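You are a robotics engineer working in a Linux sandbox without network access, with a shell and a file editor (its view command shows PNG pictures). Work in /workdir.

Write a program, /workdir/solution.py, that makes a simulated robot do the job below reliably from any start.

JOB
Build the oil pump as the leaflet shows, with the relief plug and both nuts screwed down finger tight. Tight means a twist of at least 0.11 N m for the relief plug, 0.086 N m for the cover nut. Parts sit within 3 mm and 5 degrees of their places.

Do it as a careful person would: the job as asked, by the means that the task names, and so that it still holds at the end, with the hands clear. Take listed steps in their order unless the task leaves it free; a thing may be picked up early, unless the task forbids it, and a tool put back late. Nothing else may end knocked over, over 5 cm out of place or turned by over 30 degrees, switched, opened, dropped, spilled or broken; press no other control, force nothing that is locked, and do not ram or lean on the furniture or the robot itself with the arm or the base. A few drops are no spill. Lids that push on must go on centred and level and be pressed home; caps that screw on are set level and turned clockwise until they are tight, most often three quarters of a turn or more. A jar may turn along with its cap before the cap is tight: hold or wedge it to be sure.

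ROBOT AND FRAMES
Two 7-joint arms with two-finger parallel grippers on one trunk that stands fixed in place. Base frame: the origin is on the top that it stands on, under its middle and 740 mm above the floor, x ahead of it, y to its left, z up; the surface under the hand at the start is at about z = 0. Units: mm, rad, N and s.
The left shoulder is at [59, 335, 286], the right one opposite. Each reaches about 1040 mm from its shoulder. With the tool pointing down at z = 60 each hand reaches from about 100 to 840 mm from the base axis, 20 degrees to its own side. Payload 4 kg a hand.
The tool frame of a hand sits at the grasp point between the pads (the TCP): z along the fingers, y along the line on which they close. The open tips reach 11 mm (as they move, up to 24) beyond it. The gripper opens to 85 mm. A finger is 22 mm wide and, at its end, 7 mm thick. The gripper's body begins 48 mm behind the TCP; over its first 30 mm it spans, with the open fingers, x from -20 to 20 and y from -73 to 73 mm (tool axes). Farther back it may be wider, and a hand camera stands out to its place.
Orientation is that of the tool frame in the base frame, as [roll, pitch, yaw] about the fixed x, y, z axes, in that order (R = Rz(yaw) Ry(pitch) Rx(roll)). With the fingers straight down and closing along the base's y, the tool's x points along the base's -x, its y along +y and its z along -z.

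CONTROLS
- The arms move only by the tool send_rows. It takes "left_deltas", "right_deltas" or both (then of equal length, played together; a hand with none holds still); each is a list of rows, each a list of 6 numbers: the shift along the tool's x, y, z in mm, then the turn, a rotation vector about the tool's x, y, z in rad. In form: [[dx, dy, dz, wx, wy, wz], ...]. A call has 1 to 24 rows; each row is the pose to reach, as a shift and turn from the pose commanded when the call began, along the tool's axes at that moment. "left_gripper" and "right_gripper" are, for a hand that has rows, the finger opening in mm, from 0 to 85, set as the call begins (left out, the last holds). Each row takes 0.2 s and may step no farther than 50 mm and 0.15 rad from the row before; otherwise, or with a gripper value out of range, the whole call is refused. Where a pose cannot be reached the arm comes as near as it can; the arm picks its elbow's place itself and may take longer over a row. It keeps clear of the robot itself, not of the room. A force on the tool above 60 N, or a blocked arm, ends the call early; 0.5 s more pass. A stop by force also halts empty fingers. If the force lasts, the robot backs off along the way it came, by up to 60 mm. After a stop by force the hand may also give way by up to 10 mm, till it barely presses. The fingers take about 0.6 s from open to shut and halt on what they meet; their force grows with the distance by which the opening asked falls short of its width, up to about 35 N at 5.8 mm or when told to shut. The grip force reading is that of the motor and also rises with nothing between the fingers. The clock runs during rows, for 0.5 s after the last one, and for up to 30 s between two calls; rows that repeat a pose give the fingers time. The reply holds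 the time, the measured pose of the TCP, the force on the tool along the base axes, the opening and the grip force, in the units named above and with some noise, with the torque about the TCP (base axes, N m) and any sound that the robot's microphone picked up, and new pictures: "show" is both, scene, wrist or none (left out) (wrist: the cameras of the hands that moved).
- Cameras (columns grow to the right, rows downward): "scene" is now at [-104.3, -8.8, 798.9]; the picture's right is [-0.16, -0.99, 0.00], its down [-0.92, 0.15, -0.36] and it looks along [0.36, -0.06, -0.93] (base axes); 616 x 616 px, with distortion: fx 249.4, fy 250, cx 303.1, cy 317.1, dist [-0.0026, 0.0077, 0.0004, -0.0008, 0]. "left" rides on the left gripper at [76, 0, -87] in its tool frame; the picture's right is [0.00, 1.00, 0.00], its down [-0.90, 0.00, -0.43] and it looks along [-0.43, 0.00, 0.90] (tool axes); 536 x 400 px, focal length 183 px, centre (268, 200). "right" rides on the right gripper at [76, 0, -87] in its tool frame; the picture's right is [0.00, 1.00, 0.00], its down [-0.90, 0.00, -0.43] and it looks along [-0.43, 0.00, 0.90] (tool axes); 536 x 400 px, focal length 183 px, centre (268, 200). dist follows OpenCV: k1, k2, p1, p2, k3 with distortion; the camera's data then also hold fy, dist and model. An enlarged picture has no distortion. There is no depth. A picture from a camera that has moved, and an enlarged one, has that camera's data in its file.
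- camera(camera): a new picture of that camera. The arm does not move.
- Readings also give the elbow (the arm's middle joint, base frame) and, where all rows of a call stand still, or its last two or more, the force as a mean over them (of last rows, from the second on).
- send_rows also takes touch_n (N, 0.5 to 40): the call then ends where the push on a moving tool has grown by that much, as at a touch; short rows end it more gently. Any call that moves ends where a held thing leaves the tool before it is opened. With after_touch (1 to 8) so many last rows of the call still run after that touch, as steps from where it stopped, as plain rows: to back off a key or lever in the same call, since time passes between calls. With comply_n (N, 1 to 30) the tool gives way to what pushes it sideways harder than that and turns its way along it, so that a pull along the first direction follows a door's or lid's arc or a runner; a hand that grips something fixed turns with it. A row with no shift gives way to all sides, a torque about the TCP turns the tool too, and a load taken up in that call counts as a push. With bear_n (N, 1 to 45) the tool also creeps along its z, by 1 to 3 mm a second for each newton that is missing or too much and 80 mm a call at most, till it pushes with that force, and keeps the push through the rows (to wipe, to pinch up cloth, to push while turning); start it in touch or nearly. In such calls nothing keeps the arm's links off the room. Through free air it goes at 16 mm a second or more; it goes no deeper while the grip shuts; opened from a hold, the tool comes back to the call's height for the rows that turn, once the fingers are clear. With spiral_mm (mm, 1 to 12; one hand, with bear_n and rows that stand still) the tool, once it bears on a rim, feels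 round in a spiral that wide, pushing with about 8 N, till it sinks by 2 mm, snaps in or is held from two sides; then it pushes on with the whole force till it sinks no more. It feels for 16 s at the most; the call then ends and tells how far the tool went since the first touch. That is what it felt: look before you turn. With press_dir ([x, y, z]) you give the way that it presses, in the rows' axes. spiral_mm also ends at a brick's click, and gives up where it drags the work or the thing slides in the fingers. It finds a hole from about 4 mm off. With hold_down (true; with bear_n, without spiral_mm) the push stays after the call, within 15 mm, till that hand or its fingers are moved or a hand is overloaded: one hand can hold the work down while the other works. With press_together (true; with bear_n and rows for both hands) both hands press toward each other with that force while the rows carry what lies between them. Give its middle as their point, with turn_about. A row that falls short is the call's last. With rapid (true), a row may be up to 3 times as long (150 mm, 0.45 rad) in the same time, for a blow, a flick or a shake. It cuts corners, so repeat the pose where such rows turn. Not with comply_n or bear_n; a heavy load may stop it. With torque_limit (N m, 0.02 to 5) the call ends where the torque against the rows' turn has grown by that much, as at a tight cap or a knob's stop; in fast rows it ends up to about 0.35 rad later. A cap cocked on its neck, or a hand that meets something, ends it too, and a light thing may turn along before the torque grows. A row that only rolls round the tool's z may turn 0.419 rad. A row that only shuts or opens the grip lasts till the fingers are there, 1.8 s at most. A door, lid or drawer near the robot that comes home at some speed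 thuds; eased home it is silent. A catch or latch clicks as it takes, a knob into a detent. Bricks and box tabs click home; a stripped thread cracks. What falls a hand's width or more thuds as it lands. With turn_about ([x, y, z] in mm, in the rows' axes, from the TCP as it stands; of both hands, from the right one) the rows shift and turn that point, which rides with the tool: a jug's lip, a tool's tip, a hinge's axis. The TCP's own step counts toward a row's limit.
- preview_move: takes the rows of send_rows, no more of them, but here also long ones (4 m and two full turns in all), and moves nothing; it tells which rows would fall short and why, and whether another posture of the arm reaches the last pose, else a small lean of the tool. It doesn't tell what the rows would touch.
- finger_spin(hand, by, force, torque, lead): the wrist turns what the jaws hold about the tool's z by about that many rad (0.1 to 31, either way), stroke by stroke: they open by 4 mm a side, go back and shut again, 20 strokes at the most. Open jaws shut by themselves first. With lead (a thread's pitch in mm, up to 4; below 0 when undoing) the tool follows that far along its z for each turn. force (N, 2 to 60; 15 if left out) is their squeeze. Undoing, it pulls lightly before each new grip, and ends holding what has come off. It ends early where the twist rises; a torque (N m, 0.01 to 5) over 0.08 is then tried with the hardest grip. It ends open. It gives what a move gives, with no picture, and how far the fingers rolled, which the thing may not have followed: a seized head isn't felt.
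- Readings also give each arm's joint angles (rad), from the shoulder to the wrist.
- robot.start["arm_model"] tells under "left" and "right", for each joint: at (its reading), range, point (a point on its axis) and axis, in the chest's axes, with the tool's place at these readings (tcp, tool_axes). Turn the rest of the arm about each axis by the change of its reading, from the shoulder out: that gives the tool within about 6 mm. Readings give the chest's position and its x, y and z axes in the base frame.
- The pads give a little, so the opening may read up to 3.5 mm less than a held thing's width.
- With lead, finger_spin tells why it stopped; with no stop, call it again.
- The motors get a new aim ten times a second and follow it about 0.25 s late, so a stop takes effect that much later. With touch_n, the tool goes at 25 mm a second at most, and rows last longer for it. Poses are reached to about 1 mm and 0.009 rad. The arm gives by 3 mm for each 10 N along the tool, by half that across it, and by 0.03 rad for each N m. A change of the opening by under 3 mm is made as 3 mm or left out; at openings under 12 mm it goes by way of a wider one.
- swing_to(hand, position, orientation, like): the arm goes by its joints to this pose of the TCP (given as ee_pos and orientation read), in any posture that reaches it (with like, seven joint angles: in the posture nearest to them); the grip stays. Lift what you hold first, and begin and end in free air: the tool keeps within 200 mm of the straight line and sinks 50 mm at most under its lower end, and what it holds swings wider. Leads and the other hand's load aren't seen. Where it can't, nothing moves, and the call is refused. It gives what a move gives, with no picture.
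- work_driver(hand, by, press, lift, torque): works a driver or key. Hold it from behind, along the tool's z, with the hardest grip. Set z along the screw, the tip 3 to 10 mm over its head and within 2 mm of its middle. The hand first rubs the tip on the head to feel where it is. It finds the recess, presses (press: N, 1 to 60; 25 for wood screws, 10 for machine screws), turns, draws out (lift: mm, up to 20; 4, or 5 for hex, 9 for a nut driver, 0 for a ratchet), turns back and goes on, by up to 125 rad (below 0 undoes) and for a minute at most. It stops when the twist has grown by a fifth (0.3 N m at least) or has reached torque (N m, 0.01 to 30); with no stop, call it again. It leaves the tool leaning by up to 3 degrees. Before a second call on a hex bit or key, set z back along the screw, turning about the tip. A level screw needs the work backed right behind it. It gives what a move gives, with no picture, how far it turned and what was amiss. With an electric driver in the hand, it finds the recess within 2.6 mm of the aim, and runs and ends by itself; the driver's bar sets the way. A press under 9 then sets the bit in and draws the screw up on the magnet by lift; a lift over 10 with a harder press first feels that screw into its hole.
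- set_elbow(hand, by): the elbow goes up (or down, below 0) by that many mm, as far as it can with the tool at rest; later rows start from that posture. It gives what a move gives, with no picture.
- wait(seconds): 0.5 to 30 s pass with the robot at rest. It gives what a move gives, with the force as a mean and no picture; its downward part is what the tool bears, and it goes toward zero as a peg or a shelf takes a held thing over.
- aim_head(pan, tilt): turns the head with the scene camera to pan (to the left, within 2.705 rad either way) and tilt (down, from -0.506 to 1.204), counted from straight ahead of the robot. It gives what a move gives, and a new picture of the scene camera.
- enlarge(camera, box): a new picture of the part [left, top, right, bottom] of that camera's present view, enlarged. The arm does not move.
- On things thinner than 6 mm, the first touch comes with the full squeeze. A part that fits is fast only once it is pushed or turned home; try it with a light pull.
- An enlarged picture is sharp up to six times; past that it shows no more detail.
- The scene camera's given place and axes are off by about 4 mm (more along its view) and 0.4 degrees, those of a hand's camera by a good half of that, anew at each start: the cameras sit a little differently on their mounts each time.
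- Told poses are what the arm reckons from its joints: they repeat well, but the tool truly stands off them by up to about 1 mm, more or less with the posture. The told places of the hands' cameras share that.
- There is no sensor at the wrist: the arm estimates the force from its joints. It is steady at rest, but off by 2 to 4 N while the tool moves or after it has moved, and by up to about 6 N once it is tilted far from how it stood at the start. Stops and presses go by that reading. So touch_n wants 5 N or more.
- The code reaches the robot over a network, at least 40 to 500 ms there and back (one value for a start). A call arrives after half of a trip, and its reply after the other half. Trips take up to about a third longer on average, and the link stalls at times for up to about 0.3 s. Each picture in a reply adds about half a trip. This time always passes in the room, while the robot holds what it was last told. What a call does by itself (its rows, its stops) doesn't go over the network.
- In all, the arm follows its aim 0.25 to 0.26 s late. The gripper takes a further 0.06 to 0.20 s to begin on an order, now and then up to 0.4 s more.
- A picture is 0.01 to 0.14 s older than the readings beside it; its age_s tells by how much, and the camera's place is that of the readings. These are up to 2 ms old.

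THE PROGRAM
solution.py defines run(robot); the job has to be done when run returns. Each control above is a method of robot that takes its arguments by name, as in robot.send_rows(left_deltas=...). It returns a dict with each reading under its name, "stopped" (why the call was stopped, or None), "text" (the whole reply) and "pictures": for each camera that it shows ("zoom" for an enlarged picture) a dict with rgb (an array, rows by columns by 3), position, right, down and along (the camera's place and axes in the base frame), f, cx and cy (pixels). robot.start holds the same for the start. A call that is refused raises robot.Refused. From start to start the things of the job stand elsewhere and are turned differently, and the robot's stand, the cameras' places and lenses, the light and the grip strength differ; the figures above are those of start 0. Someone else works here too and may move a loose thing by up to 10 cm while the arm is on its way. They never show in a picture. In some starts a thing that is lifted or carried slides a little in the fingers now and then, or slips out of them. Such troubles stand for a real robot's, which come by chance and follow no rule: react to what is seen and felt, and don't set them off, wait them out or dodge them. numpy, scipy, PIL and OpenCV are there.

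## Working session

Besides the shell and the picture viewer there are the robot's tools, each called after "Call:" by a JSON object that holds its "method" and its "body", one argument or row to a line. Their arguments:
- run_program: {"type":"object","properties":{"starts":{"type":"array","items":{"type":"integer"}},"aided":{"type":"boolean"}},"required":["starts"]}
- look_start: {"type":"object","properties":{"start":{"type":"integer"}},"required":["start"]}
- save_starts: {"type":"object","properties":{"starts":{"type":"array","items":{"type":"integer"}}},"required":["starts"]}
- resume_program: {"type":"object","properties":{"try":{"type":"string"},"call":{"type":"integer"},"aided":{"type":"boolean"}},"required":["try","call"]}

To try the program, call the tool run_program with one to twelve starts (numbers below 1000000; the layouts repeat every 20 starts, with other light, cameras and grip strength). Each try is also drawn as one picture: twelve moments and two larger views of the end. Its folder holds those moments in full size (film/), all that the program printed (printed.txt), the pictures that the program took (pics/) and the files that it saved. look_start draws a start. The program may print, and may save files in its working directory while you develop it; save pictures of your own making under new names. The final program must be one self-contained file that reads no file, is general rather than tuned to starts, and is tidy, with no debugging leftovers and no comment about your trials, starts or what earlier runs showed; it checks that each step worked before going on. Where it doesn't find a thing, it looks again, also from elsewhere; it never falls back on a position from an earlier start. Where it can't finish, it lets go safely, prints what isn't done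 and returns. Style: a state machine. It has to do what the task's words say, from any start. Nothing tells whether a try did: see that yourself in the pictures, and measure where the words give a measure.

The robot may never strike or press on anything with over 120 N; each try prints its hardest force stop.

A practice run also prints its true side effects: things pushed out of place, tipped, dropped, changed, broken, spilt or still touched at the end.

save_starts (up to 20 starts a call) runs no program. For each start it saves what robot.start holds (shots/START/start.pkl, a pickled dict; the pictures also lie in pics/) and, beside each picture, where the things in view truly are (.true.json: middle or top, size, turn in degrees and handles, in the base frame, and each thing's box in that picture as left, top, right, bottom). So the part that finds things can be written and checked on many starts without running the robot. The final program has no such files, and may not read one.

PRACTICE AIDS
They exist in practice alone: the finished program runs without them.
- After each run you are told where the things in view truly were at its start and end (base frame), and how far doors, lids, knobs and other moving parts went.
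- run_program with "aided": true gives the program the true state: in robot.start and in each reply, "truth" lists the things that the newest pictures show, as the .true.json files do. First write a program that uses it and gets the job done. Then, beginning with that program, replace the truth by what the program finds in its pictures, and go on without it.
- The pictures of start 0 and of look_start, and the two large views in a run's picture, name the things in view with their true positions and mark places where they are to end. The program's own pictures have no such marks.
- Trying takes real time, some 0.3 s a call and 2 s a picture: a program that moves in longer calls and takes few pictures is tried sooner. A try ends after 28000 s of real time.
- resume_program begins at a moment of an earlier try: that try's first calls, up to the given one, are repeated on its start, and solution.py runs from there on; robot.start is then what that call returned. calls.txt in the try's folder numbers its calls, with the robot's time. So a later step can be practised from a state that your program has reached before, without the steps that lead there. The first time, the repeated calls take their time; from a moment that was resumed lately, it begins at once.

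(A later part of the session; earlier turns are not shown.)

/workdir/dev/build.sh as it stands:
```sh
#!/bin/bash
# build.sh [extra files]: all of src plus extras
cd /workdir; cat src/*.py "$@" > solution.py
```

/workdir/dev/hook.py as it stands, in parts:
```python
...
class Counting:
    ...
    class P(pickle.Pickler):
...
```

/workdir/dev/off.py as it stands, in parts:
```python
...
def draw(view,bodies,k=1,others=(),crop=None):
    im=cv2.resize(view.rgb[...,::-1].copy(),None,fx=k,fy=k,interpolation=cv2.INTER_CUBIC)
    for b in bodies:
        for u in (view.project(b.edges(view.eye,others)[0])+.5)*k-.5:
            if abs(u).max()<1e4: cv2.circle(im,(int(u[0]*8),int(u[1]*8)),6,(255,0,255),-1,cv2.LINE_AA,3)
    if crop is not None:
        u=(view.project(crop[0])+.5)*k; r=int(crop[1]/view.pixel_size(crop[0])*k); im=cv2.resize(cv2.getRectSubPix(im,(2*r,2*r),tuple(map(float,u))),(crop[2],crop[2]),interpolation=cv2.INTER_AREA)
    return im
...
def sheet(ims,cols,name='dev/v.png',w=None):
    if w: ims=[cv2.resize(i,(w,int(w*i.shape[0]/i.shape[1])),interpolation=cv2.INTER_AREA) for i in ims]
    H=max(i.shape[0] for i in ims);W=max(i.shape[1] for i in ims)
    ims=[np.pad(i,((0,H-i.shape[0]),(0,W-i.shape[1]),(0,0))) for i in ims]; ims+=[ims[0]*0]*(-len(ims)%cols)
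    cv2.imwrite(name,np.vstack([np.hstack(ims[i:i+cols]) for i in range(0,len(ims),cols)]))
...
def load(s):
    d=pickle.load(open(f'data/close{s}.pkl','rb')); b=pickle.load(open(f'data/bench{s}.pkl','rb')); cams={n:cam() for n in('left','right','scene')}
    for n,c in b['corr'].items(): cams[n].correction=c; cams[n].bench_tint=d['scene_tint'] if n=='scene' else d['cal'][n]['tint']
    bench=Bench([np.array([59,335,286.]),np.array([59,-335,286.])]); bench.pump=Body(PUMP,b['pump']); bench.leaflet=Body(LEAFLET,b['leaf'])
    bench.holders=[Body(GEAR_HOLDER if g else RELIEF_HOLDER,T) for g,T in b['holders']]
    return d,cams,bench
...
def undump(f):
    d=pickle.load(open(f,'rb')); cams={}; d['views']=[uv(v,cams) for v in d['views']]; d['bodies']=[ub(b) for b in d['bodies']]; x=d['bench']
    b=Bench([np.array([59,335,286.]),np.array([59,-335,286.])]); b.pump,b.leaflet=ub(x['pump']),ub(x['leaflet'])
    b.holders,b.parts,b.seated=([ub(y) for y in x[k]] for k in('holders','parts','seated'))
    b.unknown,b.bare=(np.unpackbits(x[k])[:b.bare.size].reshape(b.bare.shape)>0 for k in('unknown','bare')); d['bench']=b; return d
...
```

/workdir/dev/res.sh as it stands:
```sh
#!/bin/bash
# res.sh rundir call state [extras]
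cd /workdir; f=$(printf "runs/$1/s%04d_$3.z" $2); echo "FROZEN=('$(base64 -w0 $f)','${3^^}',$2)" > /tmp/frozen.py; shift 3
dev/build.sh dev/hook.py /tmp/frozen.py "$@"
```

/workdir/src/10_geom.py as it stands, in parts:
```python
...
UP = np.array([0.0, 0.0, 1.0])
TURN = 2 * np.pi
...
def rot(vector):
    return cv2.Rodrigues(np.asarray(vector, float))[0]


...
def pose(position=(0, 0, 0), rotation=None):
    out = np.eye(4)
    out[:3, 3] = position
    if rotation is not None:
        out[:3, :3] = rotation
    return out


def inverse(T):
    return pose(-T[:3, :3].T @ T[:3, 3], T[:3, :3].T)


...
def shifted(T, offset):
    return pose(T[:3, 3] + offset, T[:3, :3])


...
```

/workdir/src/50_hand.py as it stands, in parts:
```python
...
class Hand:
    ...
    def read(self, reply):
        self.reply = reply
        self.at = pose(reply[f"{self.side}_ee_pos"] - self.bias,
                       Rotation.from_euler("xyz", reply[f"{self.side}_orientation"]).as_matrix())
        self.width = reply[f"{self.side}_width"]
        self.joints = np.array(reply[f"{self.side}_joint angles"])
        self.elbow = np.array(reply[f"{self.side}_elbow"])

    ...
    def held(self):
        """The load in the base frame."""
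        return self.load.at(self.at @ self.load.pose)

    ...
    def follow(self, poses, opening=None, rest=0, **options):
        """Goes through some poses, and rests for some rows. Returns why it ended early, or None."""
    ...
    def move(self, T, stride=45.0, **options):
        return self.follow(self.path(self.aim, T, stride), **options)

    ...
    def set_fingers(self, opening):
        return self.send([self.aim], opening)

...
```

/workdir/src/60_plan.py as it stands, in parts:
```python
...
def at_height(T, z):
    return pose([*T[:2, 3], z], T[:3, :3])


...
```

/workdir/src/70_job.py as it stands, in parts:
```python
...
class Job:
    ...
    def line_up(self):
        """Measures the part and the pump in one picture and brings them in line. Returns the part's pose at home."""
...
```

```bash
cd /workdir && ls runs/027_start4/*.pkl | head -3; python3 - <<'E'
exec(open('dev/off.py').read())
d=undump(glob.glob('runs/027_start4/v*_x.pkl')[0]); v=d['views'][0]
sheet([draw(v,[],2),draw(v,[d['bodies'][0],d['bench'].pump],2)],2,w=800)
E
head -30 runs/027_start4/log.txt | cut -c1-180
```

```text
runs/027_start4/v000_hand.pkl
runs/027_start4/v001_x.pkl
runs/027_start4/v002_hand.pkl
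   0.0   in hand 0 0.75 0.74 shift [ 0.08 -0.05  0.02] turn [-0.    0.17 -0.  ]
   0.0   pump 0.83 [-0.01 -0.36 -0.  ] [0.2]
 461.4    send 3  foot [-0.01 66.7  81.53] err [-0.36  0.82 -0.03] [0.09 0.17 0.19] w 14.10 F [-0.9 -1.   2.5] 
 464.4    send 11 bear_n,press_dir foot [-0.66 66.64 76.93] err [0.08 1.11 4.57] [-0.09  0.28  0.19] w 14.10 F [-1.6 -0.7  7.5] 
 466.3    send 3  foot [ 0.19 66.3  83.53] err [-0.29 -0.71  2.47] [ 0.18 -0.11 -0.  ] w 14.10 F [-0.7 -0.5 -0.4] 
 466.3   in hand 2 0.76 0.75 shift [ 0.03 -0.08  0.04] turn [ 0.02  0.02 -0.  ]
 468.4    send 3  foot [ 0.08 65.54 81.53] err [ 0.21  0.12 -0.03] [-0.27 -0.17 -0.32] w 14.10 F [ 0.5 -0.8  1.1] 
 471.4    send 11 bear_n,press_dir foot [-0.19 66.06 77.13] err [0.08 0.68 4.37] [-0.27 -0.23 -0.32] w 14.10 F [ 0.1 -1.5  6. ] 
 472.8    send 3  foot [ 0.33 65.64 84.13] err [-0.12 -0.72  1.87] [-0.06  0.11  0.  ] w 14.10 F [ 0.4 -0.6  0. ] 
 472.8   in hand 3 0.76 0.73 shift [-0.07 -0.22 -0.08] turn [ 0.05 -0.01 -0.  ]
 474.9    send 3  foot [ 0.29 66.6  80.83] err [-0.07  0.12  0.67] [0.09 0.17 0.19] w 14.10 F [0.  0.2 1.7] 
 477.9    send 11 bear_n,press_dir foot [-0.25 66.76 77.03] err [0.36 0.68 4.47] [ 0.2  -0.06  0.19] w 14.10 F [-0.4  0.6  7.9] 
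 479.4    send 3  foot [ 0.06 66.9  83.23] err [-0.27  0.01  2.77] [ 0.17 -0.06  0.  ] w 14.10 F [ 0.2 -1.5 -0.9] 
 479.4   in hand 4 0.74 0.72 shift [-0.05 -0.07 -0.06] turn [ 0.01 -0.02 -0.  ]
 481.5    send 3  foot [ 0.85 64.84 82.23] err [-0.5  -0.31 -0.73] [0.02 0.17 0.19] w 14.10 F [ 1.6 -0.3 -0.3] 
 484.5    send 11 bear_n,press_dir foot [ 0.05 65.55 76.63] err [-0.34  0.68  4.87] [-0.09  0.05  0.19] w 14.10 F [ 1.4 -1.8  7. ] 
 485.9    send 3  foot [ 0.8  64.78 83.23] err [-0.14 -0.99  2.77] [0.11 0.23 0.  ] w 14.10 F [ 0.7 -0.6 -1. ] 
 485.9   in hand 5 0.75 0.70 shift [-0.15 -0.11 -0.19] turn [ 0.02 -0.18 -0.  ]
 488.0    send 3  foot [-0.07 67.14 81.03] err [0.42 0.05 0.47] [-0.32 -0.12 -0.32] w 14.10 F [ 0.  -0.8  1.5] 
 491.0    send 11 bear_n,press_dir foot [-0.17 67.34 68.43] err [ 0.39  0.26 13.07] [-0.32 -0.12 -0.32] w 14.10 F [-1.1  0.7  2.5] 
 492.6    send 4  foot [-0.37 67.13 86.33] err [ 0.28  0.   -0.33] [0. 0. 0.] w 14.10 F [-0.2 -0.8  0. ] 
 492.6   in hand 6 0.75 0.74 shift [-0.1  -0.07  0.01] turn [ 0.01 -0.17 -0.  ]
 494.7    send 3  foot [ 0.58 65.79 81.93] err [-0.36 -0.59 -0.43] [ 0.2  -0.12  0.08] w 14.10 F [ 1.3 -0.7  2.5] 
 497.7    send 11 bear_n,press_dir foot [-0.02 65.59 70.63] err [ 0.24 -0.31 10.87] [ 0.2  -0.12  0.08] w 14.10 F [1.5 0.1 2.9] 
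 499.4    send 4  foot [ 0.18 65.39 85.83] err [ 0.   -0.28  0.17] [0. 0. 0.] w 14.10 F [0.8 0.7 0.3] 
 499.4   in hand 7 0.75 0.73 shift [-0.12 -0.02 -0.11] turn [-0.   -0.13  0.  ]
 501.5    send 3  foot [-0.1  65.79 81.33] err [-0.5   0.12  0.17] [-0.09  0.17  0.08] w 14.10 F [0.1 0.7 0.6] 
 504.5    send 11 bear_n,press_dir foot [ 0.   65.49 66.93] err [-0.31 -0.17 14.57] [-0.09  0.17  0.08] w 14.10 F [ 0.2 -0.2  3.1] 
 506.1    send 4  foot [ 0.   65.09 86.53] err [ 0.28 -0.28 -0.53] [0. 0. 0.] w 14.10 F [1.5 0.7 0.5] 
 506.1   in hand 8 0.76 0.75 shift [-0.1  -0.01  0.  ] turn [-0.02 -0.16  0.  ]
```

View /workdir/dev/v.png

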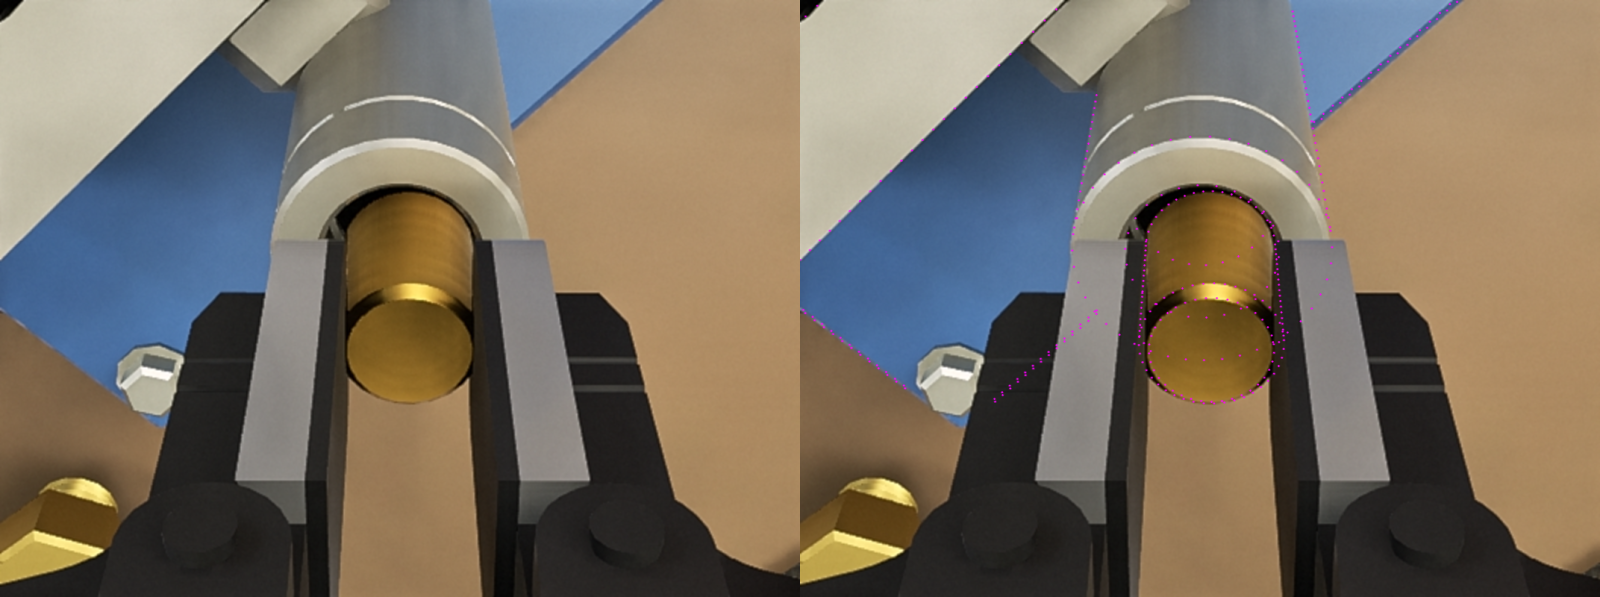

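```bash
cd /workdir && cat > /tmp/x1.py <<'E'

def experiment(j):
    hand,step=j.hand,j.step; home=j.line_up(); P=j.bench.pump.pose[:3,:3]
    def sweep(dx,dy,turn=0,limit=16):
        T=shifted(at_height(home,84),P@[dx,dy,0])@pose(rotation=rot(UP*turn))
        hand.move(T@inverse(hand.load.pose),8,rest=2); out=[]
        for z in np.arange(80.5,66,-1.5):
            hand.move(at_height(T,z)@inverse(hand.load.pose),8); b=(hand.held.pose[:3,3]-home[:3,3])@P; F=np.array(hand.reply[f'{hand.side}_ft_force'])@P
            out.append('%.1f,%.1f,%.1f:%.0f'%(b[0],b[1],b[2]+18,F[2]))
            if F[2]>limit: break
        print(dx,dy,turn,'|',' '.join(out),hand.width)
        hand.move(at_height(T,86)@inverse(hand.load.pose),8,rest=2)
    sweep(0,30)
    for k in range(3): sweep(0,0)
    sweep(.7,-.7); sweep(0,0,.26); sweep(0,0,.52); sweep(0,0,0,30);sweep(0,0)
E
dev/res.sh 026_start4 224 seat /tmp/x1.py
```

```text
(no output)
```

Call:
{"method": "resume_program", "body": {
  "try": "026_start4",
  "call": 224
}}

```text
start 4: the program ran to its end; ended at 581 s after 109 calls; force stops 0; side effects: op plunger is still touched; picture: runs/028_start4/film.png
truly, at the start (base frame, mm): drive gear middle [448.0, -99.0, 43.0], turned 0.0 degrees; idler gear middle [275.0, 331.0, 19.0], turned 156.0 degrees; relief plunger middle [184.0, 101.0, 10.0], turned 138.0 degrees; relief spring middle [345.0, -283.0, 16.0], turned -109.0 degrees; pump cover middle [523.0, 270.0, 14.0], turned -96.0 degrees; relief plug middle [396.0, -89.0, 11.0], turned -35.0 degrees; cover nut middle [288.0, -216.0, 16.0], turned -145.0 degrees; cover nut middle [321.0, 100.0, 18.0], turned -167.0 degrees; pump gear holder middle [304.0, 252.0, 13.0], turned -120.0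 degrees; leaflet middle [599.0, -117.0, 133.0], turned -90.0 degrees; relief valve holder middle [241.0, -192.0, 11.0], turned -90.0 degrees; oil filter middle [680.0, 430.0, 55.0], turned -90.0 degrees
truly, at the end (base frame, mm): drive gear middle [300.0, 47.0, 61.0], turned 29.0 degrees; idler gear middle [300.0, 13.0, 45.0], turned -155.0 degrees; relief plunger middle [366.0, 30.0, 96.0], turned 110.0 degrees; relief spring middle [345.0, -283.0, 16.0], turned -109.0 degrees; pump cover middle [523.0, 270.0, 14.0], turned -96.0 degrees; relief plug middle [396.0, -89.0, 11.0], turned -35.0 degrees; cover nut middle [288.0, -216.0, 16.0], turned -145.0 degrees; cover nut middle [321.0, 100.0, 18.0], turned -167.0 degrees; pump gear holder middle [304.0, 252.0, 13.0], turned -121.0 degrees; leaflet middle [599.0, -117.0, 133.0], turned -90.0 degrees; relief valve holder middle [241.0, -192.0, 11.0], turned -90.0 degrees
0 30 0 | -0.2,30.8,80.3:2 -0.3,30.7,79.0:2 -0.1,30.7,77.4:3 -0.1,30.5,75.6:2 0.0,30.4,74.5:3 -0.2,30.8,72.8:3 -0.2,30.8,71.7:2 -0.3,30.9,69.2:3 -0.1,30.8,68.2:3 -0.1,30.5,67.0:3 14.1
0 0 0 | -0.6,1.0,80.3:3 -0.1,1.0,79.1:3 -0.3,1.3,78.3:5 -0.4,1.1,77.6:7 -0.8,0.8,77.0:8 -0.7,0.9,76.4:10 -0.8,0.6,75.5:12 -0.7,0.5,75.0:13 -0.6,0.7,74.0:15 -0.7,0.3,73.2:16 14.1
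0 0 0 | -0.4,0.8,80.2:2 -0.1,1.1,79.3:2 -0.3,1.0,77.1:2 -0.4,1.0,75.8:2 -0.3,1.0,74.8:2 -0.5,1.1,72.4:2 -0.3,0.9,71.2:2 -0.2,1.2,70.3:2 -0.6,0.7,68.0:3 -0.2,0.5,66.8:3 14.1
0 0 0 | -0.1,1.0,80.6:1 0.0,0.9,79.0:2 -0.1,0.8,77.6:2 -0.1,1.0,75.3:3 -0.1,0.9,74.4:3 -0.2,0.7,73.1:2 -0.1,0.7,70.7:2 0.0,1.0,69.7:2 -0.3,1.0,68.3:2 -0.4,0.3,67.6:4 14.1
0.7 -0.7 0 | -0.2,-0.6,80.7:2 -0.0,-0.7,79.7:2 0.1,-0.7,77.1:2 0.2,-0.7,76.2:2 0.3,-0.7,74.8:2 0.0,-1.1,72.6:3 -0.2,-0.9,71.8:3 -0.1,-0.7,70.3:3 0.0,-0.7,69.1:3 -0.0,-0.5,66.8:3 14.1
0 0 0.26 | -0.3,0.3,80.4:2 -0.1,0.2,79.2:3 -0.1,0.2,77.9:3 -0.1,-0.2,75.9:3 0.1,-0.1,74.6:3 -0.3,-0.0,73.4:2 -0.2,0.1,72.0:2 -0.2,0.3,70.4:2 -0.2,0.1,69.0:2 -0.5,0.2,67.8:2 14.1
0 0 0.52 | 0.1,-0.2,80.4:2 -0.1,0.2,79.3:2 -0.2,0.3,77.8:2 -0.3,0.3,76.4:2 -0.4,0.5,74.8:2 -0.4,0.2,73.5:2 -0.2,0.2,71.3:3 -0.4,0.5,70.3:2 -0.1,0.3,69.0:2 -0.3,0.6,67.4:2 14.1
0 0 0 | -0.6,0.3,80.5:0 -0.1,0.4,79.3:1 -0.4,0.1,77.4:2 -0.2,0.3,76.4:2 -0.6,0.2,75.0:2 -0.5,0.4,73.5:2 -0.4,0.3,71.9:2 -0.4,0.4,69.6:2 -0.5,0.4,68.3:3 -0.4,0.6,67.4:2 14.1
0 0 0 | -0.5,0.3,80.5:2 -0.5,0.3,79.3:1 -0.6,0.3,77.2:1 -0.4,0.2,76.0:2 0.1,-0.3,74.4:2 -0.1,0.2,73.4:2 0.0,0.6,71.9:2 -0.2,0.4,70.4:2 -0.2,0.7,68.8:2 -0.3,0.4,67.5:2 14.1
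clock 581 views 1 real 107
```

```bash
cd /workdir && cat > /tmp/x1.py <<'E'

def experiment(j):
    hand,step=j.hand,j.step; home=j.line_up(); P=j.bench.pump.pose[:3,:3]
    def tr():
        t=[x for x in hand.reply.get('truth',[]) if 'plunger' in x['name']]
        return t and (t[0]['centre'],t[0]['yaw'],t[0]['tilt'])
    def poke(dx,dy,turn=0):
        T=shifted(at_height(home,83),P@[dx,dy,0])@pose(rotation=rot(UP*np.radians(turn)))
        hand.move(T@inverse(hand.load.pose),8,rest=2); a=(hand.held.pose[:3,3]-home[:3,3])@P
        hand.move(at_height(T,73)@inverse(hand.load.pose),2,rest=2,show='wrist'); b=(hand.held.pose[:3,3]-home[:3,3])@P; F=np.array(hand.reply[f'{hand.side}_ft_force'])@P
        print(dx,dy,turn,a[:2],b[:2],'z %.1f'%(b[2]+18),F,hand.width,tr())
        hand.move(at_height(T,86)@inverse(hand.load.pose),8)
    for t in (0,0,0,4,8,12,16,20,25,30,40,0,0,-8,-16): poke(0.2,-.5,t)
E
dev/res.sh 026_start4 224 seat /tmp/x1.py
```

```text
(no output)
```

Call:
{"method": "resume_program", "body": {
  "try": "026_start4",
  "call": 224,
  "aided": true
}}

```text
start 4: the program ran to its end; ended at 538 s after 46 calls; force stops 0; side effects: op plunger is still touched; picture: runs/029_start4/film.png
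truly, at the start (base frame, mm): drive gear middle [448.0, -99.0, 43.0], turned 0.0 degrees; idler gear middle [275.0, 331.0, 19.0], turned 156.0 degrees; relief plunger middle [184.0, 101.0, 10.0], turned 138.0 degrees; relief spring middle [345.0, -283.0, 16.0], turned -109.0 degrees; pump cover middle [523.0, 270.0, 14.0], turned -96.0 degrees; relief plug middle [396.0, -89.0, 11.0], turned -35.0 degrees; cover nut middle [288.0, -216.0, 16.0], turned -145.0 degrees; cover nut middle [321.0, 100.0, 18.0], turned -167.0 degrees; pump gear holder middle [304.0, 252.0, 13.0], turned -120.0 degrees; leaflet middle [599.0, -117.0, 133.0], turned -90.0 degrees; relief valve holder middle [241.0, -192.0, 11.0], turned -90.0 degrees; oil filter middle [680.0, 430.0, 55.0], turned -90.0 degrees
truly, at the end (base frame, mm): drive gear middle [300.0, 47.0, 61.0], turned 29.0 degrees; idler gear middle [300.0, 13.0, 45.0], turned -155.0 degrees; relief plunger middle [366.0, 29.0, 97.0], turned 97.0 degrees; relief spring middle [345.0, -283.0, 16.0], turned -109.0 degrees; pump cover middle [523.0, 270.0, 14.0], turned -96.0 degrees; relief plug middle [396.0, -89.0, 11.0], turned -35.0 degrees; cover nut middle [288.0, -216.0, 16.0], turned -145.0 degrees; cover nut middle [321.0, 100.0, 18.0], turned -167.0 degrees; pump gear holder middle [304.0, 252.0, 13.0], turned -121.0 degrees; leaflet middle [599.0, -117.0, 133.0], turned -90.0 degrees; relief valve holder middle [241.0, -192.0, 11.0], turned -90.0 degrees
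0.2 -0.5 0 [-0.16  0.59] [-0.5  -0.48] z 76.3 [-0.7  1.4  7.7] 14.1 ([365.0, 30.0, 86.0], 109.0, 1)
0.2 -0.5 0 [ 0.98 -0.66] [ 0.39 -1.16] z 73.4 [0.9 0.1 2.2] 14.1 ([365.0, 29.0, 83.0], 108.0, 0)
0.2 -0.5 0 [-0.11 -0.86] [ 0.49 -0.76] z 72.9 [ 0.5 -0.3  4. ] 14.1 ([365.0, 29.0, 83.0], 111.0, 0)
0.2 -0.5 4 [-0.28 -0.78] [ 0.22 -0.68] z 72.8 [ 0.3 -0.1  1.4] 14.1 ([365.0, 29.0, 83.0], 115.0, 0)
0.2 -0.5 8 [ 0.13 -0.98] [-0.07 -0.98] z 72.6 [-0.5  0.5  1.9] 14.1 ([365.0, 30.0, 83.0], 119.0, 0)
0.2 -0.5 12 [ 0.07 -0.9 ] [ 0.17 -0.9 ] z 73.1 [0.4 0.9 2.2] 14.1 ([365.0, 29.0, 83.0], 124.0, 0)
0.2 -0.5 16 [ 0.01 -0.92] [ 0.71 -0.42] z 73.0 [0.3 0.3 1.9] 14.1 ([366.0, 29.0, 83.0], 128.0, 0)
0.2 -0.5 20 [ 0.36 -0.65] [ 0.1  -0.82] z 72.1 [-0.9  0.5  3.1] 14.1 ([365.0, 29.0, 82.0], 132.0, 0)
0.2 -0.5 25 [ 0.43 -0.97] [ 0.38 -0.18] z 73.3 [0.6 0.5 3. ] 14.1 ([366.0, 29.0, 83.0], 137.0, 1)
0.2 -0.5 30 [-0.33 -0.52] [ 0.28 -0.14] z 73.1 [-0.7  1.3  2. ] 14.1 ([366.0, 30.0, 83.0], 142.0, 0)
0.2 -0.5 40 [ 0.09 -0.17] [-0.01 -0.17] z 73.3 [-1.  -0.6  1.8] 14.1 ([366.0, 30.0, 83.0], 152.0, 0)
0.2 -0.5 0 [ 0.33 -0.27] [ 0.13 -0.27] z 73.1 [-0.4 -0.5  2.4] 14.1 ([366.0, 29.0, 83.0], 113.0, 0)
0.2 -0.5 0 [ 0.33 -0.37] [ 0.43 -0.37] z 73.5 [-0.6 -0.8  2.7] 14.1 ([366.0, 29.0, 83.0], 113.0, 0)
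0.2 -0.5 -8 [ 0.33 -0.23] [-0.1  -0.16] z 72.8 [ 0.5 -0.3  3. ] 14.1 ([366.0, 30.0, 83.0], 105.0, 0)
0.2 -0.5 -16 [ 0.67 -0.55] [ 0.67 -0.15] z 73.2 [-0.4  0.1  1.7] 14.1 ([366.0, 29.0, 83.0], 97.0, 0)
clock 538 views 1 real 80
```

```bash
cd /workdir && cat > /tmp/x1.py <<'E'

def experiment(j):
    hand,step=j.hand,j.step; P=j.bench.pump.pose[:3,:3]; rng=np.random.default_rng(1); over=hand.aim; load0=hand.load
    spot=j.bench.pump.pose@[-45,95+35,0,1]
    for cycle in range(14):
        home=j.line_up(); out=[]; twist=cycle%2*0.5
        for k in range(6):
            T=shifted(at_height(home,83),P@np.r_[rng.normal(0,.3,2),0]*(k>0)); U=inverse(hand.load.pose)
            hand.move(T@U,8,rest=2); a=(hand.held.pose[:3,3]-home[:3,3])@P
            hand.follow([at_height(T,z)@pose(rotation=rot(UP*twist*np.sin(t)*.4))@U for z,t in zip(np.linspace(82,62,16),np.linspace(0,1.5*TURN,16))],rest=2,touch_n=12); b=(hand.held.pose[:3,3]-home[:3,3])@P; F=np.array(hand.reply[f'{hand.side}_ft_force'])@P
            out.append('(%.1f,%.1f)>(%.1f,%.1f) z%.1f F%.0f,%.0f,%.0f'%(*a[:2],*b[:2],b[2]+18,*F))
            hand.move(at_height(T,86)@U,8)
            if b[2]+18<65.7: break
        print(cycle,'twist',twist,hand.width,' | '.join(out))
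        T=pose([*spot[:2],86],hand.held.pose[:3,:3]); hand.move(T@U,30); hand.move(at_height(T,.3)@U,12,rest=2); hand.set_fingers(24); hand.load=None
        hand.move(hand.aim@pose(rotation=rot(UP*rng.uniform(-.5,.5))),rest=2); G=hand.aim; hand.set_fingers(0); hand.load=load0
        hand.move(shifted(G,UP*86),30); hand.move(over,30,rest=3)
E
dev/res.sh 026_start4 224 seat /tmp/x1.py
```

```text
(no output)
```

Call:
{"method": "resume_program", "body": {
  "try": "026_start4",
  "call": 224
}}

```text
start 4: the program ran to its end; ended at 1234 s after 390 calls; force stops 0; side effects: op plunger is still touched; picture: runs/030_start4/film.png
truly, at the start (base frame, mm): drive gear middle [448.0, -99.0, 43.0], turned 0.0 degrees; idler gear middle [275.0, 331.0, 19.0], turned 156.0 degrees; relief plunger middle [184.0, 101.0, 10.0], turned 138.0 degrees; relief spring middle [345.0, -283.0, 16.0], turned -109.0 degrees; pump cover middle [523.0, 270.0, 14.0], turned -96.0 degrees; relief plug middle [396.0, -89.0, 11.0], turned -35.0 degrees; cover nut middle [288.0, -216.0, 16.0], turned -145.0 degrees; cover nut middle [321.0, 100.0, 18.0], turned -167.0 degrees; pump gear holder middle [304.0, 252.0, 13.0], turned -120.0 degrees; leaflet middle [599.0, -117.0, 133.0], turned -90.0 degrees; relief valve holder middle [241.0, -192.0, 11.0], turned -90.0 degrees; oil filter middle [680.0, 430.0, 55.0], turned -90.0 degrees
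truly, at the end (base frame, mm): drive gear middle [300.0, 47.0, 61.0], turned 29.0 degrees; idler gear middle [300.0, 13.0, 45.0], turned -155.0 degrees; relief plunger middle [367.0, 28.0, 97.0], turned -27.0 degrees; relief spring middle [345.0, -283.0, 16.0], turned -109.0 degrees; pump cover middle [523.0, 270.0, 14.0], turned -96.0 degrees; relief plug middle [396.0, -89.0, 11.0], turned -35.0 degrees; cover nut middle [288.0, -216.0, 16.0], turned -145.0 degrees; cover nut middle [321.0, 100.0, 18.0], turned -167.0 degrees; pump gear holder middle [304.0, 252.0, 13.0], turned -121.0 degrees; leaflet middle [599.0, -117.0, 133.0], turned -90.0 degrees; relief valve holder middle [241.0, -192.0, 11.0], turned -90.0 degrees
)>(-1.1,0.0) z69.9 F-0,-0,2
4 twist 0.0 14.1 (-0.2,-0.3)>(-0.7,0.3) z73.8 F-0,0,3 | (0.2,-0.3)>(-0.5,0.2) z73.8 F-0,-1,2 | (1.3,-1.1)>(0.7,-1.2) z70.1 F-0,0,2 | (0.8,0.2)>(-0.8,-0.1) z69.6 F0,0,3 | (-0.4,-0.5)>(-0.1,-0.1) z69.9 F-1,-0,3 | (-0.4,-0.8)>(-1.1,-0.7) z70.1 F0,0,3
5 twist 0.5 13.7 (-0.1,0.1)>(-0.0,-0.1) z74.8 F1,-2,3 | (-0.5,-0.6)>(0.0,-0.0) z72.9 F1,-2,2 | (0.0,1.1)>(-0.7,0.3) z70.1 F0,0,2 | (-0.2,-0.0)>(-0.8,0.1) z70.1 F0,1,2 | (-0.0,0.3)>(-0.9,-0.1) z70.2 F1,0,2 | (-0.1,0.4)>(-0.8,0.3) z70.2 F0,0,2
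6 twist 0.0 14.1 (-0.4,0.0)>(-0.3,0.4) z72.6 F0,1,2 | (0.6,-0.5)>(-0.3,0.2) z69.5 F1,-1,3 | (-0.5,-0.3)>(-0.5,-0.9) z69.2 F0,-1,3 | (0.5,0.6)>(-0.5,-0.2) z69.6 F-1,0,2 | (0.6,1.0)>(-0.3,-0.3) z69.4 F1,-0,2 | (0.9,0.1)>(-0.2,0.3) z69.3 F1,0,2
7 twist 0.5 13.7 (0.0,-0.7)>(-0.2,-0.5) z72.7 F-1,0,1 | (-0.1,0.7)>(-0.2,-0.5) z74.5 F2,-2,2 | (-1.2,0.7)>(-0.8,-0.5) z68.6 F-0,-1,2 | (0.3,0.1)>(-0.4,-0.8) z68.6 F1,-0,1 | (0.4,0.2)>(-0.5,-0.7) z68.5 F1,-2,2 | (-0.1,0.6)>(-0.2,-0.5) z68.6 F1,-0,2
8 twist 0.0 14.1 (-0.3,0.3)>(-0.2,0.4) z68.9 F1,-1,3 | (-0.4,-1.2)>(-0.2,-0.4) z68.9 F1,-0,2 | (0.5,-0.4)>(0.6,-0.6) z68.9 F1,0,2 | (-0.9,0.0)>(-1.0,0.1) z68.8 F0,-1,2 | (0.4,-0.3)>(0.3,-0.2) z68.8 F1,-0,3 | (-0.4,0.1)>(0.2,0.0) z68.8 F1,-0,3
9 twist 0.5 13.7 (-0.6,0.2)>(-0.2,0.2) z68.8 F0,-0,2 | (-0.3,0.1)>(-0.2,0.5) z68.4 F1,-1,2 | (-0.2,-0.7)>(-0.5,-0.7) z68.7 F-0,-1,2 | (0.3,0.1)>(0.3,1.3) z68.7 F1,-1,2 | (-0.3,-0.2)>(-0.3,0.0) z68.6 F1,-1,1 | (0.0,-0.8)>(-1.1,0.1) z68.8 F1,-2,2
10 twist 0.0 14.1 (-0.2,0.2)>(-0.4,0.4) z73.6 F-1,0,2 | (0.2,-0.4)>(-0.3,0.1) z73.9 F-0,-1,3 | (0.4,-0.9)>(0.8,-0.9) z68.4 F1,-1,3 | (-0.3,-0.2)>(-0.8,0.1) z68.4 F-0,-0,3 | (-0.3,-0.4)>(-0.7,-0.5) z68.2 F1,0,3 | (0.0,0.4)>(-0.3,1.0) z68.3 F0,0,2
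11 twist 0.5 13.7 (0.1,-0.2)>(-0.2,0.3) z72.3 F1,-1,2 | (-0.5,-0.0)>(0.3,0.2) z72.7 F1,-0,2 | (-0.8,0.2)>(-0.1,0.2) z72.3 F-1,2,2 | (1.5,-0.5)>(0.5,0.7) z68.0 F0,1,1 | (-0.6,0.1)>(0.5,-0.2) z68.0 F1,-0,2 | (-0.4,0.5)>(0.4,1.0) z68.1 F0,-1,3
12 twist 0.0 14.1 (-0.3,-0.0)>(-0.3,-0.4) z67.7 F0,0,3 | (-0.9,0.1)>(-0.7,0.6) z67.8 F0,1,5 | (-0.0,-0.4)>(0.2,-0.3) z67.9 F1,1,3 | (-0.2,-0.2)>(-0.1,-0.1) z67.6 F-0,-1,3 | (-0.1,-0.1)>(0.3,0.4) z67.6 F0,0,4 | (0.1,0.1)>(0.4,0.1) z67.8 F0,-0,3
13 twist 0.5 13.7 (-0.0,0.6)>(-0.2,-0.2) z72.6 F0,-0,2 | (-0.7,0.6)>(-0.3,-0.2) z72.2 F-1,-0,0 | (0.2,-0.3)>(-0.4,-0.3) z72.7 F1,-0,1 | (0.0,0.4)>(0.1,0.4) z67.9 F1,-1,2 | (-0.4,0.2)>(0.4,0.5) z68.3 F1,-0,2 | (-0.1,-0.0)>(0.0,0.6) z68.0 F0,0,2
clock 1234 views 27 real 739
```

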